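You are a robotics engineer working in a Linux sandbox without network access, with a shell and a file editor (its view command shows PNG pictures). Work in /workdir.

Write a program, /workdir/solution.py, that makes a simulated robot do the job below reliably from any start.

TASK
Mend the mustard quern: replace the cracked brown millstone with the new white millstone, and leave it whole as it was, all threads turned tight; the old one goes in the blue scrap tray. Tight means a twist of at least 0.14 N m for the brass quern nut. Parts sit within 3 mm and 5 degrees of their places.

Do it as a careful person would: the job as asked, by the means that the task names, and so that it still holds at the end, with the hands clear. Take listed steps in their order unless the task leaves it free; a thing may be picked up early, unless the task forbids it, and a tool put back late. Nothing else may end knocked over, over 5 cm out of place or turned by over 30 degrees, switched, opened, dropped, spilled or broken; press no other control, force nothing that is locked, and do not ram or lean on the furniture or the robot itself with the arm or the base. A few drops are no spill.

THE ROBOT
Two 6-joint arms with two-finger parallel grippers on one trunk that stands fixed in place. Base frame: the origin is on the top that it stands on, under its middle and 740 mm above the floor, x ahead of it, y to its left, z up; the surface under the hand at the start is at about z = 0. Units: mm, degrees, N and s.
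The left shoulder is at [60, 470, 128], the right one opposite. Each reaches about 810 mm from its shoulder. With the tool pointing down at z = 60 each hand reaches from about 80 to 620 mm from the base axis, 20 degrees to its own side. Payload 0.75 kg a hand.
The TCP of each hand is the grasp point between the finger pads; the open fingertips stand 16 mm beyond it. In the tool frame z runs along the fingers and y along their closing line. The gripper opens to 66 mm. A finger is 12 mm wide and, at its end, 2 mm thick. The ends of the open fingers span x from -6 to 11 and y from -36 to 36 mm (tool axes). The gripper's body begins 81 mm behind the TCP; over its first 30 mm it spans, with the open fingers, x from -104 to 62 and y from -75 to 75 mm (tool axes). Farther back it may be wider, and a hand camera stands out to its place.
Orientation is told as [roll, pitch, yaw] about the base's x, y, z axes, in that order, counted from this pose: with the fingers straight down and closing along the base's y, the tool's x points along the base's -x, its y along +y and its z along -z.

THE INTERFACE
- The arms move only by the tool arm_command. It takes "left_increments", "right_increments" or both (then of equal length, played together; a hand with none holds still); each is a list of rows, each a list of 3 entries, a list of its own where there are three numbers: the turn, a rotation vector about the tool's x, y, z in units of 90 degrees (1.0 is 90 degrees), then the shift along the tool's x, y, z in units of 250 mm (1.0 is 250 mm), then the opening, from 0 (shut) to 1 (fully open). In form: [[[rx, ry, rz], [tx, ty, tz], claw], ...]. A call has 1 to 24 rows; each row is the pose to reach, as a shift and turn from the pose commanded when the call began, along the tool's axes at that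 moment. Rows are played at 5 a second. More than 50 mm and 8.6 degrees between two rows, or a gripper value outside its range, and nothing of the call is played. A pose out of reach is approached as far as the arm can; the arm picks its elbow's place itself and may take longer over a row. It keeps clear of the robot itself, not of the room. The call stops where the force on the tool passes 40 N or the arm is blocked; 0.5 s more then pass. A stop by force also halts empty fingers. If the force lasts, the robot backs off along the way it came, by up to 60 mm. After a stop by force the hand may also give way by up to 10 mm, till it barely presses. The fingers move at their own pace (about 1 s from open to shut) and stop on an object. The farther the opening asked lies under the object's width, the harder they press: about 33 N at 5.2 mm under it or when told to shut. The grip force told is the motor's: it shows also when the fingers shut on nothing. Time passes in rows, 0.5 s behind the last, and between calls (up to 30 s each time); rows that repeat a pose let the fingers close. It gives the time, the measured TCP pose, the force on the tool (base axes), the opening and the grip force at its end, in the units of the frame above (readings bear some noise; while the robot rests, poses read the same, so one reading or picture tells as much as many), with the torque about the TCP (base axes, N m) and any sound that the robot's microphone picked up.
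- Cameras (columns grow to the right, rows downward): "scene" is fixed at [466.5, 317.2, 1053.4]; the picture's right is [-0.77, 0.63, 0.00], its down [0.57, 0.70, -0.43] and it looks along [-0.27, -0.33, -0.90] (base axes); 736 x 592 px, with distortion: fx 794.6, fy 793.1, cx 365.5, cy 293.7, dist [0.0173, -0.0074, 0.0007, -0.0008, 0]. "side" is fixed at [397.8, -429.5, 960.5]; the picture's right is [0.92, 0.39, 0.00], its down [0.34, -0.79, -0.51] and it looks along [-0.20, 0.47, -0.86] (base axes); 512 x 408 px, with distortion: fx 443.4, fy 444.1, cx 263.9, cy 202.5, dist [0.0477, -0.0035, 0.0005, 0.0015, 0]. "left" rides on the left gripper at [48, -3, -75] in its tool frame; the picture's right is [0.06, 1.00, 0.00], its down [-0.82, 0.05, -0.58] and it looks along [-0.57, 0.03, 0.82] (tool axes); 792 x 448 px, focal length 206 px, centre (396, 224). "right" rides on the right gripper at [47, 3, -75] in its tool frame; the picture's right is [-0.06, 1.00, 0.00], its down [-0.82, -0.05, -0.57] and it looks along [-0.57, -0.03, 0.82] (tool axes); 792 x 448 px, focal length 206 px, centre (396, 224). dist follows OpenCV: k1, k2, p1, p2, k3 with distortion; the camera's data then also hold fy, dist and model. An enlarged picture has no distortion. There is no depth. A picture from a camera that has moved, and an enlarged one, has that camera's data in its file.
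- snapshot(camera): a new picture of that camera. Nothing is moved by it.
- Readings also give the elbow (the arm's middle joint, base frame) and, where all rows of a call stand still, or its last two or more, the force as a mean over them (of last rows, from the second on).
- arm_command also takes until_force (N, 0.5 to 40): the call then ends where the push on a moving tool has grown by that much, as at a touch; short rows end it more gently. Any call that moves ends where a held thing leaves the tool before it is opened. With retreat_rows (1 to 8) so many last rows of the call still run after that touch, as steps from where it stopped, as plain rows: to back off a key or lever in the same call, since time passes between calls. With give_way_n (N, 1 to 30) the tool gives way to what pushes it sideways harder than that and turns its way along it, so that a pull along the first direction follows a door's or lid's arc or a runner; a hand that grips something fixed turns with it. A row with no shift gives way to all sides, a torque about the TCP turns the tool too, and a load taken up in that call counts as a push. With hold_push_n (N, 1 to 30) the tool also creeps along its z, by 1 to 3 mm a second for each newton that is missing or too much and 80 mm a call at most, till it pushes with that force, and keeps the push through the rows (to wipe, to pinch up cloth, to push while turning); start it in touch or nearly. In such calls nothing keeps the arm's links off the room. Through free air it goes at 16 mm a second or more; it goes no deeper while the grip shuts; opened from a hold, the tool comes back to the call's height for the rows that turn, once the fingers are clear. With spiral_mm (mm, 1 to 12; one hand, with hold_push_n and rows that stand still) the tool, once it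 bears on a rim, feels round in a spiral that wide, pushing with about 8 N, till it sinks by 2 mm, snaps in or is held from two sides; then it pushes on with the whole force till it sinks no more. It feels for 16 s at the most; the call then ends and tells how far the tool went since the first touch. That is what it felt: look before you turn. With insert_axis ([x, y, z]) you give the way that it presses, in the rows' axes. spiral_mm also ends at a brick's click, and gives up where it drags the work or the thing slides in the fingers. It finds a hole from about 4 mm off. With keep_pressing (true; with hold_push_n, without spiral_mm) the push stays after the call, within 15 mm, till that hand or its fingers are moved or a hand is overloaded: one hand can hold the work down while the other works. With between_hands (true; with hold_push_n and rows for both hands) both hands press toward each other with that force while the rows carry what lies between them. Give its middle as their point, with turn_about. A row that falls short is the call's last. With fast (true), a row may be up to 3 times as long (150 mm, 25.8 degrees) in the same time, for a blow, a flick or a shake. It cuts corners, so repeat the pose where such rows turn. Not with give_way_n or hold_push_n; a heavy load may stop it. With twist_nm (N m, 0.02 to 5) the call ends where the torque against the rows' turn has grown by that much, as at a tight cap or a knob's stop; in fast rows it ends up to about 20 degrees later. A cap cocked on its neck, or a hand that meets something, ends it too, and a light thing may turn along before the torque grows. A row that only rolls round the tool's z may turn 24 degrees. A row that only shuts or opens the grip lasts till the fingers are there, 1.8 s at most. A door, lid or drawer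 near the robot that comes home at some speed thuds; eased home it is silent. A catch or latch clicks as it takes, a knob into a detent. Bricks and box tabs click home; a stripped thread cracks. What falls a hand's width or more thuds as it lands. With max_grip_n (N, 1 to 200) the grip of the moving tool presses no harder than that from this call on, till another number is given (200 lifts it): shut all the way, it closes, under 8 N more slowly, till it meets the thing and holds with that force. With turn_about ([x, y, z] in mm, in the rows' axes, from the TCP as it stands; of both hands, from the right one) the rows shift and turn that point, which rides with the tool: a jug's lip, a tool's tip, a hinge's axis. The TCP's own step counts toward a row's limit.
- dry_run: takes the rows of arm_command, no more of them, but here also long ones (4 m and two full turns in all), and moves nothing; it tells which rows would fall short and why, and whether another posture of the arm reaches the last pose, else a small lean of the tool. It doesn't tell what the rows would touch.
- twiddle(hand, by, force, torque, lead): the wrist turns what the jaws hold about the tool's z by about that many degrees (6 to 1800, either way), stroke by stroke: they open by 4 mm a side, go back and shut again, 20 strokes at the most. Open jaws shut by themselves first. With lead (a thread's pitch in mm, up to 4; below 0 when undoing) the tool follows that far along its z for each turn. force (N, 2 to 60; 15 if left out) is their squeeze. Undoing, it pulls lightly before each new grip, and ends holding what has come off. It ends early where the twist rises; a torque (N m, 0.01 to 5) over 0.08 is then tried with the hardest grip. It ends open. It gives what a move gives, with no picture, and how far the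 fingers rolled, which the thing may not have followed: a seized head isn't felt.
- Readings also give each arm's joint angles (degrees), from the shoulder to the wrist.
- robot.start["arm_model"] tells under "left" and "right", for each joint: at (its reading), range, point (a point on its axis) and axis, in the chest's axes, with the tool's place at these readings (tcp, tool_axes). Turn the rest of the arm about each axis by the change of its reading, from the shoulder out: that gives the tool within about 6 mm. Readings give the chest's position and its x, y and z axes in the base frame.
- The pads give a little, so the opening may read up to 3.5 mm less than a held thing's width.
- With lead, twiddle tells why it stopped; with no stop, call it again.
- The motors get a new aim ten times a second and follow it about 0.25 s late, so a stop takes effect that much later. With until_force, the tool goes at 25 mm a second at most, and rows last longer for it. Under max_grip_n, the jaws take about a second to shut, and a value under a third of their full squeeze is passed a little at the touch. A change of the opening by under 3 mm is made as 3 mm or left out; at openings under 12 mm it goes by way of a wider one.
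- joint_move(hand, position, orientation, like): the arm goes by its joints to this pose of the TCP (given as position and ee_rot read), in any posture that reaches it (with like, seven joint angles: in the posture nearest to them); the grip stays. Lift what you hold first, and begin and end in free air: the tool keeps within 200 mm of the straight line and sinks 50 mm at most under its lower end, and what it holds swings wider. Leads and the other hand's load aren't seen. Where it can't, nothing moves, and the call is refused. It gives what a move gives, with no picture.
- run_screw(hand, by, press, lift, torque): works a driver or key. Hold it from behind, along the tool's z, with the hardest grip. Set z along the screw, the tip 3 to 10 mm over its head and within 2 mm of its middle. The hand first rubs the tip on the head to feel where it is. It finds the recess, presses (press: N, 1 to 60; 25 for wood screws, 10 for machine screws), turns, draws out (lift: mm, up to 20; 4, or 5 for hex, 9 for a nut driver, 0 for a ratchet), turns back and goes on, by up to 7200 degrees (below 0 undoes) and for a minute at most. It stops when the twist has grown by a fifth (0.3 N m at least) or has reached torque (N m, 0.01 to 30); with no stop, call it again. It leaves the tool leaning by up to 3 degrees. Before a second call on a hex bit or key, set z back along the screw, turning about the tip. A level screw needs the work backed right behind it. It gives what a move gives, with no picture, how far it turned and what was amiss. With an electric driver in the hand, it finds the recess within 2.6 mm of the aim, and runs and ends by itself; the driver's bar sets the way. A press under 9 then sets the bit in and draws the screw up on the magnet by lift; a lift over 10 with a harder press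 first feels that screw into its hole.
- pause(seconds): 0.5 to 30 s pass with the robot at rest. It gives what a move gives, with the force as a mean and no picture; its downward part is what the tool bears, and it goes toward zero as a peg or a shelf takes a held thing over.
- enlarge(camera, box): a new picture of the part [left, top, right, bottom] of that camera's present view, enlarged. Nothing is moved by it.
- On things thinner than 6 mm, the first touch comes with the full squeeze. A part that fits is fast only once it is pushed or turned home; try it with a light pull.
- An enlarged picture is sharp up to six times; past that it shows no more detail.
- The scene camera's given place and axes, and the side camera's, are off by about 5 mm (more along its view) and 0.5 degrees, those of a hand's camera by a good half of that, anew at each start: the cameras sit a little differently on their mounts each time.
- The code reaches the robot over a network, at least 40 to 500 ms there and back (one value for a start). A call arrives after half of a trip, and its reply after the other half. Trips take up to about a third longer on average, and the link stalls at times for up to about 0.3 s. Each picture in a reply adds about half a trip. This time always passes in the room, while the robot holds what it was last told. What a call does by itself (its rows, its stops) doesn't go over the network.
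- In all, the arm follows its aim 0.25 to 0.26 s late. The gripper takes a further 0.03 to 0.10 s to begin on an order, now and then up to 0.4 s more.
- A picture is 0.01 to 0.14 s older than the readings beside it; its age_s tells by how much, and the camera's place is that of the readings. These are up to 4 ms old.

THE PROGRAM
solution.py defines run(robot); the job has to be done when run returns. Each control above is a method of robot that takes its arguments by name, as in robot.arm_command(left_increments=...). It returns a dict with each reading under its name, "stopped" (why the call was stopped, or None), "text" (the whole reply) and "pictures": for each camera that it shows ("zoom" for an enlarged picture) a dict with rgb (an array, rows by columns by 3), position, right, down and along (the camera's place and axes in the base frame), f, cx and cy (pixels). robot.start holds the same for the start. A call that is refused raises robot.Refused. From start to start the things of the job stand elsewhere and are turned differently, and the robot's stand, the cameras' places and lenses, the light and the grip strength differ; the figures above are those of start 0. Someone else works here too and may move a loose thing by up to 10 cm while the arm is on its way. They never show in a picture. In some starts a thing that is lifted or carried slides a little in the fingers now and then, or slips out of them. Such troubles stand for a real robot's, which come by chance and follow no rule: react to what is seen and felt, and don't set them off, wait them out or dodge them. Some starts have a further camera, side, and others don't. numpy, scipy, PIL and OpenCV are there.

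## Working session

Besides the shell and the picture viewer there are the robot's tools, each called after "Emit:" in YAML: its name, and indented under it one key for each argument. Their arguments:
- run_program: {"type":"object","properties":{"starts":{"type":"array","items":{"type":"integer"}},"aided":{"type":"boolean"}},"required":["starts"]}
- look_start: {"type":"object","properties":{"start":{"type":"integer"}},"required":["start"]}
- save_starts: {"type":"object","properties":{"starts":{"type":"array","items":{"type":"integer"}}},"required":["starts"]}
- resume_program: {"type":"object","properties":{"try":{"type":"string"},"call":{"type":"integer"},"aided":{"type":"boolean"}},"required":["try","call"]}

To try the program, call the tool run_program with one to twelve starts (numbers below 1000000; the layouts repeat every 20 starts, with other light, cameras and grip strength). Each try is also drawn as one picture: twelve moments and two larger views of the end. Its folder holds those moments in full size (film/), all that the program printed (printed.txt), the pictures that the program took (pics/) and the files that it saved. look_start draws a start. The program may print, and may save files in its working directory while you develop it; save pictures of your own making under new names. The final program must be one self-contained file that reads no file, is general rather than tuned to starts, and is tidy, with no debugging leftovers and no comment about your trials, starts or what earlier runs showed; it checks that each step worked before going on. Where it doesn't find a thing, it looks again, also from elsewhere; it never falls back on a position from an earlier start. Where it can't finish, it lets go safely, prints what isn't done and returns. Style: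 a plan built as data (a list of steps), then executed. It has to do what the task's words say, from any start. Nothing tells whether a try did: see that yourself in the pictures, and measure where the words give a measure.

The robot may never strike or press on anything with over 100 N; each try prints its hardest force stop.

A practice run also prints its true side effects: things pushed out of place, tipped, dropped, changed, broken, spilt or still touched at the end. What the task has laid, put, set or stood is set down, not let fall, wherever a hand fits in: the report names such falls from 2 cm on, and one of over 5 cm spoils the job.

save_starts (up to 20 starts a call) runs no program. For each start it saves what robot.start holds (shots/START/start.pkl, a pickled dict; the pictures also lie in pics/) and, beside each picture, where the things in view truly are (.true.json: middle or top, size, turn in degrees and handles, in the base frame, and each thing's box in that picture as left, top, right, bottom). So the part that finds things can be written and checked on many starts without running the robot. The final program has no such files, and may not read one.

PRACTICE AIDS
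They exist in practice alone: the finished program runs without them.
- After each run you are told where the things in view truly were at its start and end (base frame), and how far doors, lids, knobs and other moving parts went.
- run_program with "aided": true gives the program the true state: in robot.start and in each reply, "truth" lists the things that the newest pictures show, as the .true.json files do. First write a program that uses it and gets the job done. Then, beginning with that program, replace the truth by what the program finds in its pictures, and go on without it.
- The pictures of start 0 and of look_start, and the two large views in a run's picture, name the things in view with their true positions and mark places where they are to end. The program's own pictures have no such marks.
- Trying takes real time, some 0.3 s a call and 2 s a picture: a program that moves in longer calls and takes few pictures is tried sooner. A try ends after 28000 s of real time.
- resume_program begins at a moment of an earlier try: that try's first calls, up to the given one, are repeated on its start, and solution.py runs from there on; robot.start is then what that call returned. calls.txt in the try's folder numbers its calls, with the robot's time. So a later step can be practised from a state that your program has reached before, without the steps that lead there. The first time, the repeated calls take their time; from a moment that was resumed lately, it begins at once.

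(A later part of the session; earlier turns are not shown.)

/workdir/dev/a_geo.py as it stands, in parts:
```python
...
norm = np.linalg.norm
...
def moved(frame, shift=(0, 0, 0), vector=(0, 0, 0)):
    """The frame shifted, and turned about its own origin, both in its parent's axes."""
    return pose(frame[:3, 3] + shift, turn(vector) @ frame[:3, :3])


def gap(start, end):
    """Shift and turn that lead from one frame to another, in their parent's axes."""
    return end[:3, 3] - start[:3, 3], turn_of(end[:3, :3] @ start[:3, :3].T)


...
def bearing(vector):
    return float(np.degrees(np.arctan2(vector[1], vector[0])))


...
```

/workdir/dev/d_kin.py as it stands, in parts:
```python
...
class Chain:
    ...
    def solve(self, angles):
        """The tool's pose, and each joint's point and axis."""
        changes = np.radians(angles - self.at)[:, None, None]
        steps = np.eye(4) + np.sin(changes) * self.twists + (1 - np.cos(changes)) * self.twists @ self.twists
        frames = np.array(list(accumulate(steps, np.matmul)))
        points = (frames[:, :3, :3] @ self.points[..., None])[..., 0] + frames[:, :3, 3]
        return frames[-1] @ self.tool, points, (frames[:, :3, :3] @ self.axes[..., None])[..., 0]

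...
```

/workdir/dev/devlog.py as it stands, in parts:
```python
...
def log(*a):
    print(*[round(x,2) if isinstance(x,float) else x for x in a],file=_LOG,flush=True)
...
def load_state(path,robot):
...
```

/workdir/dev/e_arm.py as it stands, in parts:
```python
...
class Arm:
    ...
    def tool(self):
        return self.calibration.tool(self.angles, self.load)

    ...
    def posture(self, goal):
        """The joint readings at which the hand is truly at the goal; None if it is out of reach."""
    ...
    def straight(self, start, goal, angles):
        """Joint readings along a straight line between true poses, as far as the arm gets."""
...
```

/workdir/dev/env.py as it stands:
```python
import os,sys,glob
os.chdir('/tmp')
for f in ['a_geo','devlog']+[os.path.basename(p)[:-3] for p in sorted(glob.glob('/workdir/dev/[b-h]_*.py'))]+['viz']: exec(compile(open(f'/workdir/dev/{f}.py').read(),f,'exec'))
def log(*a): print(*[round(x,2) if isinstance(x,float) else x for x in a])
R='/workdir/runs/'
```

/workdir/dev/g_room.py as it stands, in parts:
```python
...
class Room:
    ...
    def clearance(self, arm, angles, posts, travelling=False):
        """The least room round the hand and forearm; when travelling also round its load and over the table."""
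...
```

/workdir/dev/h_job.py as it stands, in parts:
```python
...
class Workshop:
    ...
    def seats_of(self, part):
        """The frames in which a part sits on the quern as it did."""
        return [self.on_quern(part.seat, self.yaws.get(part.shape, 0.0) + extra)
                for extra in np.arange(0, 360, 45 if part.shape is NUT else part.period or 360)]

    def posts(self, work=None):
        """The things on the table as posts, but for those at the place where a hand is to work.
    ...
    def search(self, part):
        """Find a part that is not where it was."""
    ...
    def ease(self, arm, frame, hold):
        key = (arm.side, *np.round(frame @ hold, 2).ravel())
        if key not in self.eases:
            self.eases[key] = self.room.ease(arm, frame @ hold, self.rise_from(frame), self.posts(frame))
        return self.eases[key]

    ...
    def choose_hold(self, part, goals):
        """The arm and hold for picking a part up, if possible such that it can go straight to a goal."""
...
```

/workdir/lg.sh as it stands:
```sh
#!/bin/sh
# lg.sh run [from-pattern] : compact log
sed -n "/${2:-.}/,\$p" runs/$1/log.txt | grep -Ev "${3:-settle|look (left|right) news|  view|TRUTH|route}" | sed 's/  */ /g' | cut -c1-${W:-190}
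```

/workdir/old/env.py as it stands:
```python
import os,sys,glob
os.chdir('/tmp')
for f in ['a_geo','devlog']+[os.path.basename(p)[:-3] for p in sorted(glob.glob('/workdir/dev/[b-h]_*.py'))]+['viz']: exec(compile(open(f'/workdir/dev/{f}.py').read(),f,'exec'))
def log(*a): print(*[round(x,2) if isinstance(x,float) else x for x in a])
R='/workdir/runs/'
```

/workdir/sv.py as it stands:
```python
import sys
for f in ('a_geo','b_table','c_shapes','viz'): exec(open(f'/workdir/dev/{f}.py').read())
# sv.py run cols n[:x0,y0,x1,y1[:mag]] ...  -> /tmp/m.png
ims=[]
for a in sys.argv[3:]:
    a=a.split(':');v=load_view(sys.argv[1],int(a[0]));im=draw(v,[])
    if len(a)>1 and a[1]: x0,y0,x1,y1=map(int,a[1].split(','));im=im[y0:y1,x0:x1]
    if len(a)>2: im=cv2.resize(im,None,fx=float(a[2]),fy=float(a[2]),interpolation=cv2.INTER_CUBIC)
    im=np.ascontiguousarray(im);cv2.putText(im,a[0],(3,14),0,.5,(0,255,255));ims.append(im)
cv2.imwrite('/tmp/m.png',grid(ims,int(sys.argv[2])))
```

```bash
cd /workdir; cat > /tmp/j.py <<'E'
import sys,json,numpy as np
exec(open('/workdir/dev/env.py').read())
shop,n=load_state(R+'026_start18/state_c158.pkl',None)
C={a.side:a.chain for a in shop.arms}
for d,t0 in (('026_start37',335),('025_start21',374),('026_start13',378),('026_start35',380),('026_start25',686)):
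    print(d);k=0
    for l in open(R+d+'/joints.txt'):
        j=json.loads(l)
        if j['t']>t0 and k<11:
            k+=1;c=C[j['side']];print(j['t'],j['side'][0],j['part'][:5],'z %.0f'%j['z'],'err',gap(c.solve(np.array(j['goal']))[0],c.solve(np.array(j['got']))[0])[0].round(1),'bias',np.array(j['bias'])[1:3],'L' if j['learn'] else '','ADRIFT' if j['adrift'] else '',j['F'])
E
python3 /tmp/j.py
```

```text
026_start37
338.1 r white z 172 err [0.7 0.4 1.3] bias [ 0.47 -0.25]   [0.3, -0.9, -5.4]
348.4 r white z 152 err [ 0.2 -0.1 -8.2] bias [ 0.47 -0.25]  ADRIFT [0.0, 0.9, -7.7]
355.0 r white z 96 err [-0.3 -0.1 -2.6] bias [ 0.47 -0.25]  ADRIFT [-0.9, 1.4, -5.2]
357.5 r white z 91 err [-0.2  0.6  2.5] bias [ 0.47 -0.25]  ADRIFT [0.3, 2.5, 5.8]
361.5 r  z 130 err [ -0.1  -2.3 -10.8] bias [ 0.47 -0.25] L ADRIFT [-1.1, -2.7, -3.1]
369.6 r  z 129 err [-2.   3.1  6.1] bias [ 0.47 -0.25] L  [-1.4, 2.6, 1.1]
372.4 r  z 95 err [-0.8  0.1  1.9] bias [0.51 0.33] L  [-0.8, -0.2, -0.3]
375.3 r  z 73 err [ 0.8 -0.   0.3] bias [0.62 0.42] L  [0.3, 0.3, 0.2]
383.4 r cover z 105 err [-0.4  0.3  1.3] bias [0.75 0.33] L  [0.5, -1.1, -2.4]
391.4 r cover z 222 err [ 1.7  1.8 -3.7] bias [0.81 0.4 ] L  [0.9, 1.7, -2.2]
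395.6 r cover z 156 err [ 0.7  0.1 -0.3] bias [0.59 0.39] L  [-0.5, -1.4, -2.5]
025_start21
374.9 l white z 176 err [ 0.7 -1.2  0.3] bias [-0.27  0.23]   [-1.5, 2.5, -6.4]
387.1 l white z 141 err [ -0.5  -0.1 -10.2] bias [-0.27  0.23]  ADRIFT [2.1, -5.1, -3.9]
390.8 l white z 98 err [-0.1 -0.  -3.6] bias [-0.27  0.23]  ADRIFT [2.4, -4.6, -4.6]
393.2 l white z 93 err [-0.2 -1.   1.7] bias [-0.27  0.23]  ADRIFT [-1.2, 0.6, 1.2]
397.4 l  z 130 err [ -1.3   0.7 -13.4] bias [-0.27  0.23] L ADRIFT [1.4, -3.2, 0.3]
407.4 l  z 323 err [-2.6  1.6  5.1] bias [-0.27  0.23] L  [0.4, 0.2, 0.5]
411.3 r  z 121 err [ 1.5  0.4 -1. ] bias [0.06 0.1 ] L  [-0.2, -0.5, -1.6]
414.7 r  z 92 err [ 1.3 -0.1  0.5] bias [-0.03  0.14] L  [0.7, -0.3, -0.8]
418.1 r  z 72 err [0.6 0.7 0.3] bias [-0.16  0.39] L  [0.7, 0.3, -0.4]
426.9 r cover z 101 err [ 0.1 -0.1 -1.5] bias [-0.16  0.42] L  [2.8, 0.6, -1.1]
436.2 r cover z 224 err [-2.3 -0.9 -0.5] bias [-0.34  0.53] L  [-0.9, -2.1, -3.0]
026_start13
388.7 r white z 136 err [-0.3 -0.9  5.5] bias [ 0.61 -0.45]  ADRIFT [-0.7, -0.4, -5.9]
393.6 r white z 104 err [-0.3 -0.8  7.8] bias [ 0.61 -0.45]  ADRIFT [-0.4, -0.5, -4.3]
399.7 r white z 106 err [-0.8 -0.8  5.2] bias [ 0.61 -0.45]  ADRIFT [-0.2, 0.8, -5.4]
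402.0 r white z 102 err [-0.7 -0.8  5.3] bias [ 0.61 -0.45]  ADRIFT [0.3, 2.3, -5.9]
405.4 r white z 94 err [-0.2 -0.5  7.4] bias [ 0.61 -0.45]  ADRIFT [0.1, 2.5, -3.9]
411.5 r white z 95 err [-0.8 -1.7  4. ] bias [ 0.61 -0.45]  ADRIFT [-0.3, -4.0, -6.9]
414.0 r white z 94 err [-0.2 -1.   7.1] bias [ 0.61 -0.45]  ADRIFT [0.9, 1.9, -4.0]
420.1 r white z 97 err [-0.5 -2.1  6.8] bias [ 0.61 -0.45]  ADRIFT [-0.9, -4.3, -7.2]
422.9 r white z 92 err [-0.2 -1.1  5.3] bias [ 0.61 -0.45]  ADRIFT [-0.2, 0.9, -5.6]
426.9 r  z 148 err [-1.  -1.4  5.3] bias [ 0.61 -0.45] L ADRIFT [-0.4, -3.2, -1.2]
439.6 r  z 315 err [ 1.8 -3.2  3.7] bias [ 0.61 -0.45] L  [-0.3, 0.9, 0.8]
026_start35
385.2 r white z 100 err [ 1.1 -0.2  9.7] bias [ 0.05 -0.65] L  [0.8, 2.6, -4.7]
390.8 r white z 45 err [ 3.9 -2.1  2.5] bias [ 0.22 -0.05]  ADRIFT [-0.3, -5.5, 1.1]
394.9 r  z 84 err [ -1.3  -3.9 -11.7] bias [ 0.22 -0.05] L ADRIFT [-1.2, -2.3, -1.8]
404.1 r  z 319 err [ 1.3 -1.5 -0.3] bias [ 0.22 -0.05] L  [-1.0, -0.7, -0.7]
026_start25
686.6 r brass z 158 err [ 0.1 -1.2  0.9] bias [-0.43 -0.1 ] L  [-1.0, -1.3, -0.8]
688.2 r brass z 157 err [-0.3  0.1  0.5] bias [-0.34 -0.14] L  [-0.3, -0.1, 0.0]
697.2 r brass z 151 err [-0.1 -0.1  2.4] bias [-0.37 -0.03]  ADRIFT [-0.4, -2.7, 3.1]
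699.4 r brass z 151 err [ 0.  -0.1  4.6] bias [-0.37 -0.03]  ADRIFT [-0.1, -0.9, 8.6]
714.0 r  z 172 err [ 0.2 -0.1 -3.2] bias [-0.37 -0.03] L ADRIFT [0.4, 1.9, 0.8]
717.4 r  z 151 err [0.3 1.1 0.4] bias [-0.37 -0.03] L  [1.3, 3.0, -0.1]
724.1 r  z 149 err [ 0.7  0.5 -0.7] bias [-0.46  0.14] L  [1.6, 5.0, 1.3]
730.9 r  z 150 err [ 0.4 -0.2  0. ] bias [-0.53  0.19] L  [1.5, 2.2, -0.8]
738.4 r  z 150 err [-0.4  1.   1. ] bias [-0.55  0.21] L  [0.0, 2.5, -0.2]
746.4 r  z 146 err [-0.9 -1.5 -2.7] bias [-0.56  0.32] L  [-0.3, 1.5, -0.8]
748.2 r  z 149 err [ 0.8 -1.7  0.2] bias [-0.53  0.02] L  [-0.2, -1.6, -0.9]
```

```bash
cd /workdir; W=220 ./lg.sh 026_start29 "put the cracked" "settle|look .* news|  view|STATE" | sed '/#### put the white/,$d' | cut -c1-200 | tail -42; grep "TRUTH" runs/026_start29/log.txt | tail -1 | cut -c1-200;  W=220 ./lg.sh 026_start25 "start the nut" "look .* news|  view|STATE|spot" | sed '/#### turn/,$d' | cut -c1-170 | tail -32
```

```text
 route 2 2 (0, 0, 0) 18.0
 examine cracked millstone [215.27 -21.82 46.23] -30.1 0.0 0.99
 reach cracked millstone [215.3 -21.82 46.59] 0.96
 reach cracked millstone [215.39 -21.48 46.79] 0.96
gripped 319.1 tool [216.86 -20.3 90.54] w 26.8 32.6 F [ 0. -0.7 1.3] [-0.24, -0.1, 0.07] 
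 TRUTH NEW 255,183,21 y-106 t0 | COV -50,-247,38 y-30 t0 | WHL 71,-148,32 y-1 t0 | NUT 50,-246,7 y-116 t0 | OLD 218,-30,69 y-90 t0 |
 held 323.2 z 146 true-est [ 3. -9. 2.] tilt 0 0 w 26.6
 in hand cracked millstone [ 2.03 -0.14 43.69] [-0.03 -0.13 0. ] 0.96
 spot brass nut [ 49.89 -238.21 0. ] 0.0 0.91
 spot hand wheel [ 68.67 -140.2 0. ] 0.0 0.9
 spot cover [ -51. -239.91 0. ] 0.0 1.0
 spot white millstone [250.91 189.8 0. ] 0.0 0.99
 spot scrap tray [ 292.57 -233.99 0. ] 0.0 0.48
 route 2 1 (0, 0, 0) 18.0
 held 331.8 z 54 true-est [ 1. -9. -0.] tilt 0 0 w 26.6
 in hand cracked millstone [ 1.99 -0.06 43.72] [ 0.44 -0.06 -0. ] 0.98
 surface blue 1.0
 held 336.7 z 29 true-est [ 2. -8. 1.] tilt 0 1 w 26.4
 held 339.2 z 29 true-est [ 1. -9. 1.] tilt 0 2 w 26.4
 STOP 339.2 tool [ 298.94 -229.26 72.6 ] w 26.4 33.2 F [2.2 2.4 2.8] [-0.32, 0.03, 0.0] stopped in row 9 (right hand): the force on the tool passed its limit at 47 N (the readings are from after the s
 route 2 0 (0, 0, 0) 18.0
 held 344.7 z 275 true-est [ 3. -10. 2.] tilt 2 0 w 25.6
 resync [ 5.64 0.82 -1.06] [-0.1 0.71 0.08]
 spot scrap tray [ 243.12 -212.6 0. ] 0.0 1.0
 spot brass nut [ 47.89 -238.71 0. ] 0.0 0.85
 spot hand wheel [ 68.67 -140.2 0. ] 0.0 0.89
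 spot cover [ -50.87 -239.99 0. ] 0.0 1.0
 spot white millstone [251.38 189.73 0. ] 0.0 0.99
 spot scrap tray [ 243.49 -213.05 0. ] 0.0 1.0
 route 0 0 (0, 0, 0) 18.0
 held 353.7 z 47 true-est [ 2. -8. -6.] tilt 3 1 w 25.6
 in hand cracked millstone [ 2.7 -0.11 50.5 ] [-2.92 1.07 -0.02] 0.97
 surface blue 1.0
 held 358.0 z 14 true-est [ 1. -8. 2.] tilt 0 1 w 25.6
 held 361.3 z 2 true-est [ 1. -8. 2.] tilt 0 0 w 25.6
 surface blue 0.9718172
letting go 361.3 tool [ 241.65 -211.8 53.19] w 25.6 32.9 F [ 0.7 1.3 -0.9] [-0.14, 0.3, 0.08] stops so far: 1, the hardest at 47 N
 TRUTH NEW 255,183,21 y-106 t0 | COV -50,-247,38 y-30 t0 | WHL 71,-148,32 y-1 t0 | NUT 50,-246,7 y-116 t0 | OLD 243,-222,25 y-90 t0 |
 held 363.7 z 3 true-est [ 0. -9. 1.] tilt 0 0 w 47.7
 spot cracked millstone [ 241.99 -212.26 0. ] 0.0 1.0
 examine cracked millstone [ 241.23 -212.58 2.19] -29.54 0.0 0.99
 TRUTH NEW 255,183,21 y-106 t0 | COV -50,-247,38 y-30 t0 | WHL 71,-148,32 y-1 t0 | NUT 50,-246,7 y-116 t0 | OLD 243,-222,25 y-90 t0 |
  TRUTH NEW 218,-30,69 y-83 t0 | COV 218,-30,73 y-91 t0 | WHL 218,-31,122 y-90 t0 | NUT 218,-30,133 y-13 t0 | OLD 243,-222,25 y-90 t0 |
 low res [-0.87 -0.51 19.7 ] 2.78 0.98
 in hand brass nut [-0.28 -0.37 19.5 ] [-1.12 1.16 0.01] 1.0
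 held 679.6 z 142 true-est [-10. -7. -2.] tilt 2 0 w 24.8
 held 681.2 z 140 true-est [-9. -7. -2.] tilt 2 0 w 24.8
 settle 681.2 [ 0.55 -2.24 -1.36] [-0.27 -0.06 -0.03] F [-0.5 -2. -3.2] b [ 0.21 -0.55 -0.22 -0.26 0.28 0.16]
 held 683.0 z 146 true-est [-10. -7. -2.] tilt 2 0 w 24.8
 settle 683.0 [0.22 0.72 4.44] [ 0.25 0.09 -0.1 ] F [ 0.5 -0.7 -0.1] b [ 0.24 -0.49 0.11 -0.33 0. 0.17]
 held 685.0 z 140 true-est [-10. -7. -2.] tilt 2 0 w 24.8
 settle 685.0 [-0.86 -0.43 -1.17] [ 0.09 -0.03 -0.1 ] F [-0.5 -1.1 -1.9] b [ 0.19 -0.43 -0.1 -0.31 0.19 0.05]
 held 686.6 z 142 true-est [-10. -7. -2.] tilt 2 0 w 24.8
 settle 686.6 [ 0.15 -1.25 0.95] [-0.13 -0.08 -0.23] F [-1. -1.3 -0.8] b [ 0.18 -0.34 -0.14 -0.25 0.08 -0.07]
 held 688.2 z 142 true-est [-9. -7. -2.] tilt 2 0 w 24.8
 settle 688.2 [-0.27 0.05 0.55] [-0.12 0.07 0.08] F [-0.3 -0.1 0. ] b [ 0.17 -0.37 -0.03 -0.28 -0.05 -0.02]
over 688.2 tool [139.45 -13.41 161.29] w 24.8 33.6 F [-0.3 -0.1 0. ] [-0.05, -0.06, -0.02] 
 TRUTH NEW 132,-20,69 y90 t0 | COV 134,-20,73 y90 t0 | WHL 132,-19,122 y91 t0 | NUT 132,-20,147 y107 t2 | OLD 246,201,25 y60 t0 |
 held 690.2 z 137 true-est [-10. -7. -2.] tilt 1 0 w 25.0
 STOP 690.2 tool [140.33 -13.46 156.35] w 25.0 33.2 F [-0.4 -1.4 -2.4] [0.15, -0.02, 0.01] stopped in row 7 (right hand): the force on the tool passed its limit at 40 N (
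 low res [ 0.86 -0.43 20.21] 2.41 0.99
 in hand brass nut [ 1.21 -0.27 19.41] [-0.83 2.14 0.01] 0.97
lowered 135.8 690.2 tool [139.98 -13.49 156.55] w 25.0 33.2 F [-0.4 -1.4 -2.4] [0.15, -0.02, 0.01] stopped in row 7 (right hand): the force on the tool passed its limit a
 TRUTH NEW 132,-20,69 y90 t0 | COV 134,-20,73 y90 t0 | WHL 132,-19,122 y91 t0 | NUT 132,-20,142 y107 t1 | OLD 246,201,25 y60 t0 |
 held 697.2 z 135 true-est [-9. -7. -1.] tilt 0 0 w 25.0
 held 699.4 z 135 true-est [-9. -7. -1.] tilt 0 0 w 25.0
lowered 134.2 699.4 tool [140.21 -13.07 154.9 ] w 25.0 33.1 F [-0.1 -0.9 8.6] [-0.23, 0.02, -0.01] stops so far: 1, the hardest at 40 N
 TRUTH NEW 132,-20,69 y90 t0 | COV 134,-20,73 y90 t0 | WHL 132,-19,122 y91 t0 | NUT 132,-20,141 y107 t0 | OLD 246,201,25 y60 t0 |
 held 702.2 z 134 true-est [-9. -9. -1.] tilt 0 11 w 26.0
 held 703.3 z 135 true-est [-9. -9. -0.] tilt 0 11 w 26.0
pulled 0.2 703.3 tool [140.21 -12.17 153.8 ] w 26.0 32.9 F [ 1.6 6.5 -16.1] [0.05, 0.23, 0.01] stops so far: 1, the hardest at 40 N
 TRUTH WHL 132,-19,122 y91 t0 | NUT 132,-20,141 y6 t0 |
 held 704.3 z 134 true-est [-9. -9. -1.] tilt 0 11 w 26.0
 held 705.7 z 134 true-est [-9. -9. -1.] tilt 0 11 w 36.0
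 TRUTH NEW 132,-20,69 y90 t0 | COV 134,-20,73 y90 t0 | WHL 132,-19,122 y91 t0 | NUT 132,-20,140 y6 t0 | OLD 246,201,25 y60 t0 |
```

```bash
cd /workdir; python3 - <<'E'
import re,glob,numpy as np
for f in sorted(glob.glob('/workdir/runs/02[56]_*/log.txt')):
    L=open(f).read().split('\n');tt=None;out=[]
    for i,l in enumerate(L):
        m=re.match(r'\s+held .* tilt (\d+) ',l)
        if m: tt=m.group(1)
        if 'low res' in l:
            lo=re.search(r'\[(.*?)\] (\S+)',l);n=next(x for x in L[i:] if 'in hand' in x);v=re.findall(r'\[(.*?)\]',n)
            p=np.array(lo.group(1).split(),float);q=np.array(v[0].split(),float)
            out.append('T%s lo%.0f hi%.0f d%s'%(tt,float(lo.group(2)),np.linalg.norm(np.array(v[1].split(),float)),(q-p).round(1)[[0,2]]))
    print(f[14:25],' | '.join(out[:5]))
E
grep -h "^lowered\|^over" -A1 runs/026_start{12,16,27,29,30,34,37}/log.txt | grep -B1 "NUT [0-9]*,-*[0-9]*,1[34]" | grep -v "^--" | sed 's/  */ /g; s/TRUTH.*NUT/NUT/; s/OLD.*//; s/stops.*//' | paste - - | cut -c1-150; sed -n '/put the cracked/,$p' runs/026_start29/log.txt | grep -m1 -B3 "surface blue"
```

```text
025_start11 T1 lo0 hi1 d[-0.1  0.2] | T4 lo2 hi5 d[ 0.5 -0.4] | T0 lo2 hi1 d[ 0.3 -0.2] | T1 lo1 hi1 d[ 0.2 -0.1]
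025_start21 T1 lo1 hi2 d[ 0.5 -0.2] | T3 lo4 hi3 d[0.3 0.3] | T0 lo1 hi1 d[0.2 0.1] | T1 lo1 hi0 d[ 0.4 -0.2] | T7 lo6 hi6 d[ 0.3 -0.3]
025_start8/ T2 lo0 hi4 d[ 0.6 -0.5] | T3 lo1 hi1 d[ 0.5 -1. ]
026_start12 T0 lo2 hi2 d[ 0.4 -0.4] | T2 lo3 hi3 d[0.3 0. ] | T0 lo3 hi2 d[ 0.3 -0.7] | T2 lo1 hi0 d[ 0.4 -0.5]
026_start13 T0 lo3 hi2 d[ 0.1 -0.3] | T2 lo4 hi0 d[ 0.4 -0.3]
026_start16 T2 lo2 hi4 d[-0.   0.6] | T3 lo1 hi0 d[ 0.1 -0.3] | T0 lo1 hi2 d[0.2 0.1] | T3 lo4 hi3 d[ 0.4 -0.3] | T0 lo1 hi0 d[ 0.1 -0.1]
026_start18 T0 lo1 hi1 d[0.1 0. ] | T1 lo1 hi0 d[ 0.2 -0.1]
026_start25 T1 lo4 hi3 d[ 0.2 -0.6] | T0 lo2 hi2 d[ 0.3 -0.1] | T2 lo2 hi1 d[ 0.1 -0.3] | T0 lo1 hi2 d[0.2 0.1] | T1 lo3 hi2 d[ 0.6 -0.2]
026_start27 T0 lo1 hi2 d[0.  0.1] | T2 lo4 hi0 d[ 0.6 -0.5] | T0 lo2 hi1 d[ 0.4 -0.3] | T1 lo1 hi3 d[0.2 0.2]
026_start29 T1 lo1 hi1 d[-0.1  0.2] | T0 lo1 hi0 d[ 0.1 -0.2] | T1 lo1 hi1 d[ 0.1 -0.2] | T0 lo1 hi2 d[ 0.2 -0.1] | T5 lo6 hi5 d[0.1 0.3]
026_start30 T0 lo3 hi3 d[ 0.4 -0. ] | T2 lo5 hi1 d[ 0.6 -0.4] | T0 lo3 hi3 d[ 0.7 -0.4] | T3 lo5 hi2 d[0.1 0.5]
026_start34 T0 lo0 hi1 d[0.  0.1] | T1 lo2 hi3 d[ 0.4 -0. ] | T0 lo1 hi0 d[ 0.3 -0.1] | T1 lo0 hi1 d[0.2 0.1]
026_start35 T0 lo1 hi1 d[-0.   0.3] | T1 lo2 hi0 d[ 0.7 -0.9]
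026_start37 T1 lo1 hi1 d[0.1 0.1] | T0 lo1 hi0 d[ 0.2 -0.3] | T0 lo0 hi0 d[ 0. -0.] | T1 lo1 hi0 d[0.2 0. ]
026_start8/ T0 lo3 hi2 d[ 0.3 -0.7] | T3 lo1 hi1 d[ 0.5 -1. ] | T0 lo2 hi1 d[0.2 0.1]
over 477.7 tool [180.68 27.97 155.74] w 25.0 33.2 F [ 0.6 -2. 0.5] [0.09, 0.04, 0.01] 	 NUT 182,30,146 y55 t2 | 
lowered 134.4 480.3 tool [180.46 27.97 150.9 ] w 25.0 32.8 F [-1.1 -0.2 3.4] [0.13, 0.17, 0.0] 	 NUT 182,30,141 y55 t0 | 
over 507.4 tool [133.5 -18.34 158.93] w 25.1 32.9 F [-0.2 1. 0.6] [-0.06, 0.07, 0.0] 	 NUT 130,-20,147 y112 t0 | 
lowered 134.9 510.2 tool [135.01 -19.84 153.87] w 25.1 32.8 F [-0.6 -2.8 4.7] [-0.1, 0.07, -0.01] 	 NUT 132,-20,141 y105 t0 | 
over 531.4 tool [141.22 27.25 158.76] w 27.1 33.3 F [-0.5 1.2 -1.1] [0.12, 0.07, -0.02] 	 NUT 133,31,147 y-152 t2 | 
lowered 133.6 534.2 tool [139.8 24.93 152.1 ] w 25.1 32.5 F [ 1.1 -2.3 2.8] [0.04, 0.11, 0.0] 	 NUT 132,30,141 y-132 t0 | 
over 627.1 tool [214.64 -22.48 155.66] w 24.9 32.8 F [2.4 4.2 0.1] [-0.14, 0.03, 0.01] 	 NUT 216,-31,145 y-22 t1 | 
lowered 135.5 630.0 tool [214.7 -22.82 152.04] w 25.1 33.0 F [-1.2 -3.3 -1.7] [0.15, -0.14, 0.02] 	 NUT 218,-30,142 y-21 t5 | 
lowered 134.6 639.9 tool [215.23 -22.25 150.96] w 25.1 32.9 F [ 1. -0.9 -3.2] [0.41, -0.12, -0.01] 	 NUT 218,-30,141 y-22 t0 | 
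over 514.4 tool [270.88 22.76 159.42] w 26.9 30.4 F [-0.4 1.2 -1.4] [-0.09, -0.1, 0.0] 	 NUT 269,20,147 y-43 t2 | 
lowered 134.0 517.1 tool [269.81 22.01 153.75] w 26.9 30.1 F [-0.1 -2.8 4. ] [0.14, 0.1, 0.05] 	 NUT 268,20,141 y-41 t0 | 
over 458.8 tool [270.89 -87.91 158.32] w 25.0 32.8 F [ 0.6 0.2 -1.9] [0.01, 0.02, -0.02] 	 NUT 268,-81,147 y-35 t1 | 
lowered 134.3 461.6 tool [271.3 -87.83 152.24] w 25.0 33.2 F [0.8 1.4 6.2] [-0.42, 0.18, 0.0] 	 NUT 268,-80,141 y-34 t0 | 
over 499.4 tool [130.72 -16.18 159.41] w 24.8 33.2 F [ 0. 0.3 -0.9] [-0.02, 0.01, -0.05] 	 NUT 132,-20,147 y-160 t1 | 
lowered 134.6 502.2 tool [130.94 -16.7 153.49] w 24.8 33.3 F [1.3 2.4 8.4] [-0.36, 0.14, -0.01] 	 NUT 132,-20,141 y-160 t0 | 
  view 40
  in hand cracked millstone [ 1.99 -0.06 43.72] [ 0.44 -0.06 -0.  ] 0.98
  view 41
  surface blue 1.0
```

```bash
cd /workdir; python3 sv.py runs/026_start29 2 39::0.75 41; W=170 ./lg.sh 026_start8 "start the nut" "look .* news|  view|STATE|settle|held" | head -40; grep -A3 "TROUBLE" runs/026_start{16,25}/log.txt | grep TRUTH | cut -c1-220
```

```text
##### start the nut on its thread
 route 2 1 (0, 0, 40) 18.0
 spot brass nut [129.26 200.24 0. ] 0.0 0.98
 examine brass nut [130.34 199.48 0.22] 149.71 0.0 0.98
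 reach brass nut [130.32 199.62 0.46] 0.94
 reach brass nut [130.24 199.79 0.44] 0.91
gripped 535.9 tool [130.04 198.94 18.84] w 26.9 28.9 F [ 0. -0.7 0.9] [0.04, -0.01, -0.03] 
 TRUTH NEW 168,20,69 y-22 t0 | COV 167,22,73 y-90 t0 | WHL 168,19,122 y-91 t0 | NUT 129,200,7 y154 t0 | OLD 293,-184,25 y-120 t0 |
 low res [ 0.21 0.16 18.19] 1.63 0.98
 in hand brass nut [ 0.39 0.21 18.33] [-0.11 -0.54 0. ] 1.0
 route 3 2 (0, 0, 40) 18.0
!!! TROUBLE the brass nut slipped out of the fingers 
 TRUTH NEW 168,20,69 y-22 t0 | COV 167,22,73 y-90 t0 | WHL 168,19,122 y-91 t0 | NUT 117,188,13 y135 t90 | OLD 293,-184,25 y-120 t0 |
 route 0 0 (0, 0, 0) 18.0
 resync [-0.92 0.29 -0.06] [0.55 0.08 0.08]
 spot brass nut [114.54 186.36 0. ] 0.0 0.56
 route 0 0 (0, 0, 0) 18.0
 spot brass nut [117.7 183.13 0. ] 0.0 0.57
 examine brass nut [113.87 187.59 -0.26] 149.68 0.0 0.56
 reach brass nut [113.85 186.33 -0.35] 0.42
!!! TROUBLE the brass nut has been moved 
 TRUTH NEW 168,20,69 y-22 t0 | COV 167,22,73 y-90 t0 | WHL 168,19,122 y-91 t0 | NUT 117,188,13 y135 t90 | OLD 293,-184,25 y-120 t0 |
 route 1 0 (0, 0, 0) 18.0
 spot brass nut [115.15 187.42 0. ] 0.0 0.69
 examine brass nut [119.12 188.79 0.19] 149.68 0.0 0.57
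 reach brass nut [117.01 187.11 0.29] 0.52
!!! TROUBLE the brass nut has been moved 
 TRUTH NEW 168,20,69 y-22 t0 | COV 167,22,73 y-90 t0 | WHL 168,19,122 y-91 t0 | NUT 117,188,13 y135 t90 | OLD 293,-184,25 y-120 t0 |
 route 1 0 (0, 0, 0) 18.0
 spot brass nut [116.99 186.16 0. ] 0.0 0.74
 examine brass nut [117.99 188.04 -0.27] 149.68 0.0 0.62
 reach brass nut [117.04 187.06 0.02] 0.51
!!! TROUBLE the brass nut has been moved 
 TRUTH NEW 168,20,69 y-22 t0 | COV 167,22,73 y-90 t0 | WHL 168,19,122 y-91 t0 | NUT 117,188,13 y135 t90 | OLD 293,-184,25 y-120 t0 |
 route 1 0 (0, 0, 0) 18.0
 spot brass nut [116.16 185.21 0. ] 0.0 0.74
 examine brass nut [117.73 188.06 -0.6 ] 149.68 0.0 0.59
 reach brass nut [115.86 185.92 -1.02] 0.57
 reach brass nut [115.9 182.83 -1.1 ] 0.51
!!! TROUBLE the brass nut has been moved 
runs/026_start16/log.txt-  TRUTH NEW 132,-20,69 y-151 t0 | COV 132,-21,73 y90 t0 | WHL 132,-19,122 y90 t0 | NUT 228,-179,7 y41 t0 | OLD 196,170,25 y59 t0 |
runs/026_start25/log.txt-  TRUTH NEW 7,-184,21 y152 t0 | COV 132,-20,73 y90 t0 | WHL 132,-19,122 y90 t0 | NUT 154,-200,7 y109 t0 | OLD 132,-20,69 y90 t0 |
runs/026_start25/log.txt-  TRUTH NEW -25,-275,21 y148 t0 | COV 320,31,38 y60 t0 | WHL 4,232,32 y-31 t0 | NUT 118,-265,7 y158 t0 | OLD 246,201,25 y60 t0 |
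```

View /tmp/m.png

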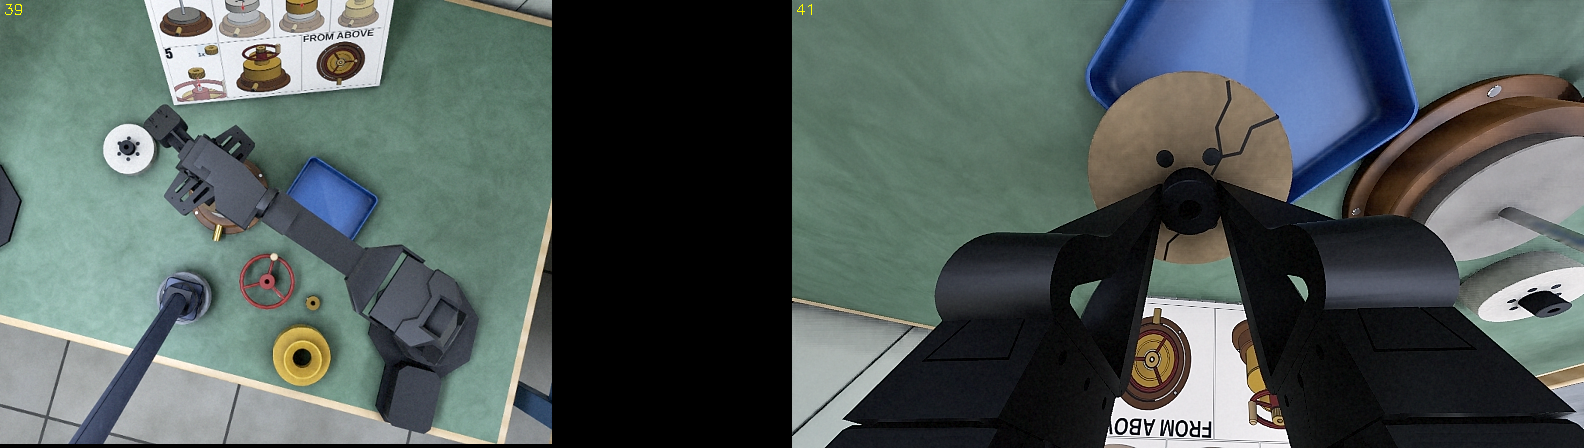

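```bash
cd /workdir; cat > /tmp/k.py <<'E'
exec(open('/workdir/dev/env.py').read())
p=sorted(glob.glob(R+'026_start13/state_c*.pkl'))[0]
shop,n=load_state(p,None)
part=shop.parts['cover'];shop.eases.clear()
arm,hold=shop.choose_hold(part,shop.seats_of(part));print(arm.side,arm.angles,arm.tool[:3,3],shop.resting)
goal=moved(part.frame@hold,50*Z);posts=shop.posts();room=shop.room
print('leaflets',[(f[:3,3],bearing(f[:3,0])) for f in room.leaflets])
last=arm.posture(goal);print(last,'yaw',bearing(-goal[:3,0]),shop.ease(arm,part.frame,hold))
cols=[arm.straight(f,moved(f,210*Z),a)[0] for f,a in ((arm.tool,arm.angles),(goal,last))]
for c in cols: print(np.array([room.clearance(arm,q,posts,True) for q in c]).round(0),c[-1])
for j in (0,len(cols[1])-1):
    print(np.array([room.clearance(arm,q,posts,True) for q in np.linspace(cols[0][0],cols[1][j],25)]).round(0))
print([ (int(bearing(-(part.frame@h)[:3,0])),None if shop.ease(arm,part.frame,h) is None else round(shop.ease(arm,part.frame,h))) for h in part.holds])
E
python3 /tmp/k.py
```

```text
right [83.15 27.73 65.8  -2.06 80.58 12.6 ] [130.64  22.69 155.08] {'left'}
leaflets [(array([-238.,   62.,    0.]), -3.5)]
[107.51 -12.44 125.41  -1.82  66.01 -16.89] yaw 119.87488435703864 43.311299613369364
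[ 7. 19. 20. 20. 20. 20. 20. 20. 20.] [ 83.15  34.61  30.86  -2.08 108.58  12.46]
[30. 45. 60. 74. 74. 74. 74. 74. 74. 74. 74. 74. 74. 74. 74.] [107.51 -14.01  86.62  -1.82 106.39 -16.9 ]
[  7.   5.  -5. -13. -18. -23. -31. -31. -22. -14. -20. -25. -29. -25. -29. -25. -28. -24. -14.   0.  15.  29.  38.  34.  30.]
[  7.   7.  -4. -13. -18. -24. -32. -31. -23. -15. -20. -26. -29. -24. -29. -24. -28. -25. -14.  -0.  14.  29.  44.  59.  74.]
[(89, 44), (104, 45), (119, 43), (134, 42), (149, 40), (164, 39), (179, 37), (-165, 36), (-150, 34), (-135, 33), (-120, 31), (-105, 30), (-90, None), (-75, None), (-60, None), (-45, 30), (-30, 32), (-15, 33), (0, 35), (14, 36), (29, 38), (44, 39), (59, 41), (74, 42)]
```

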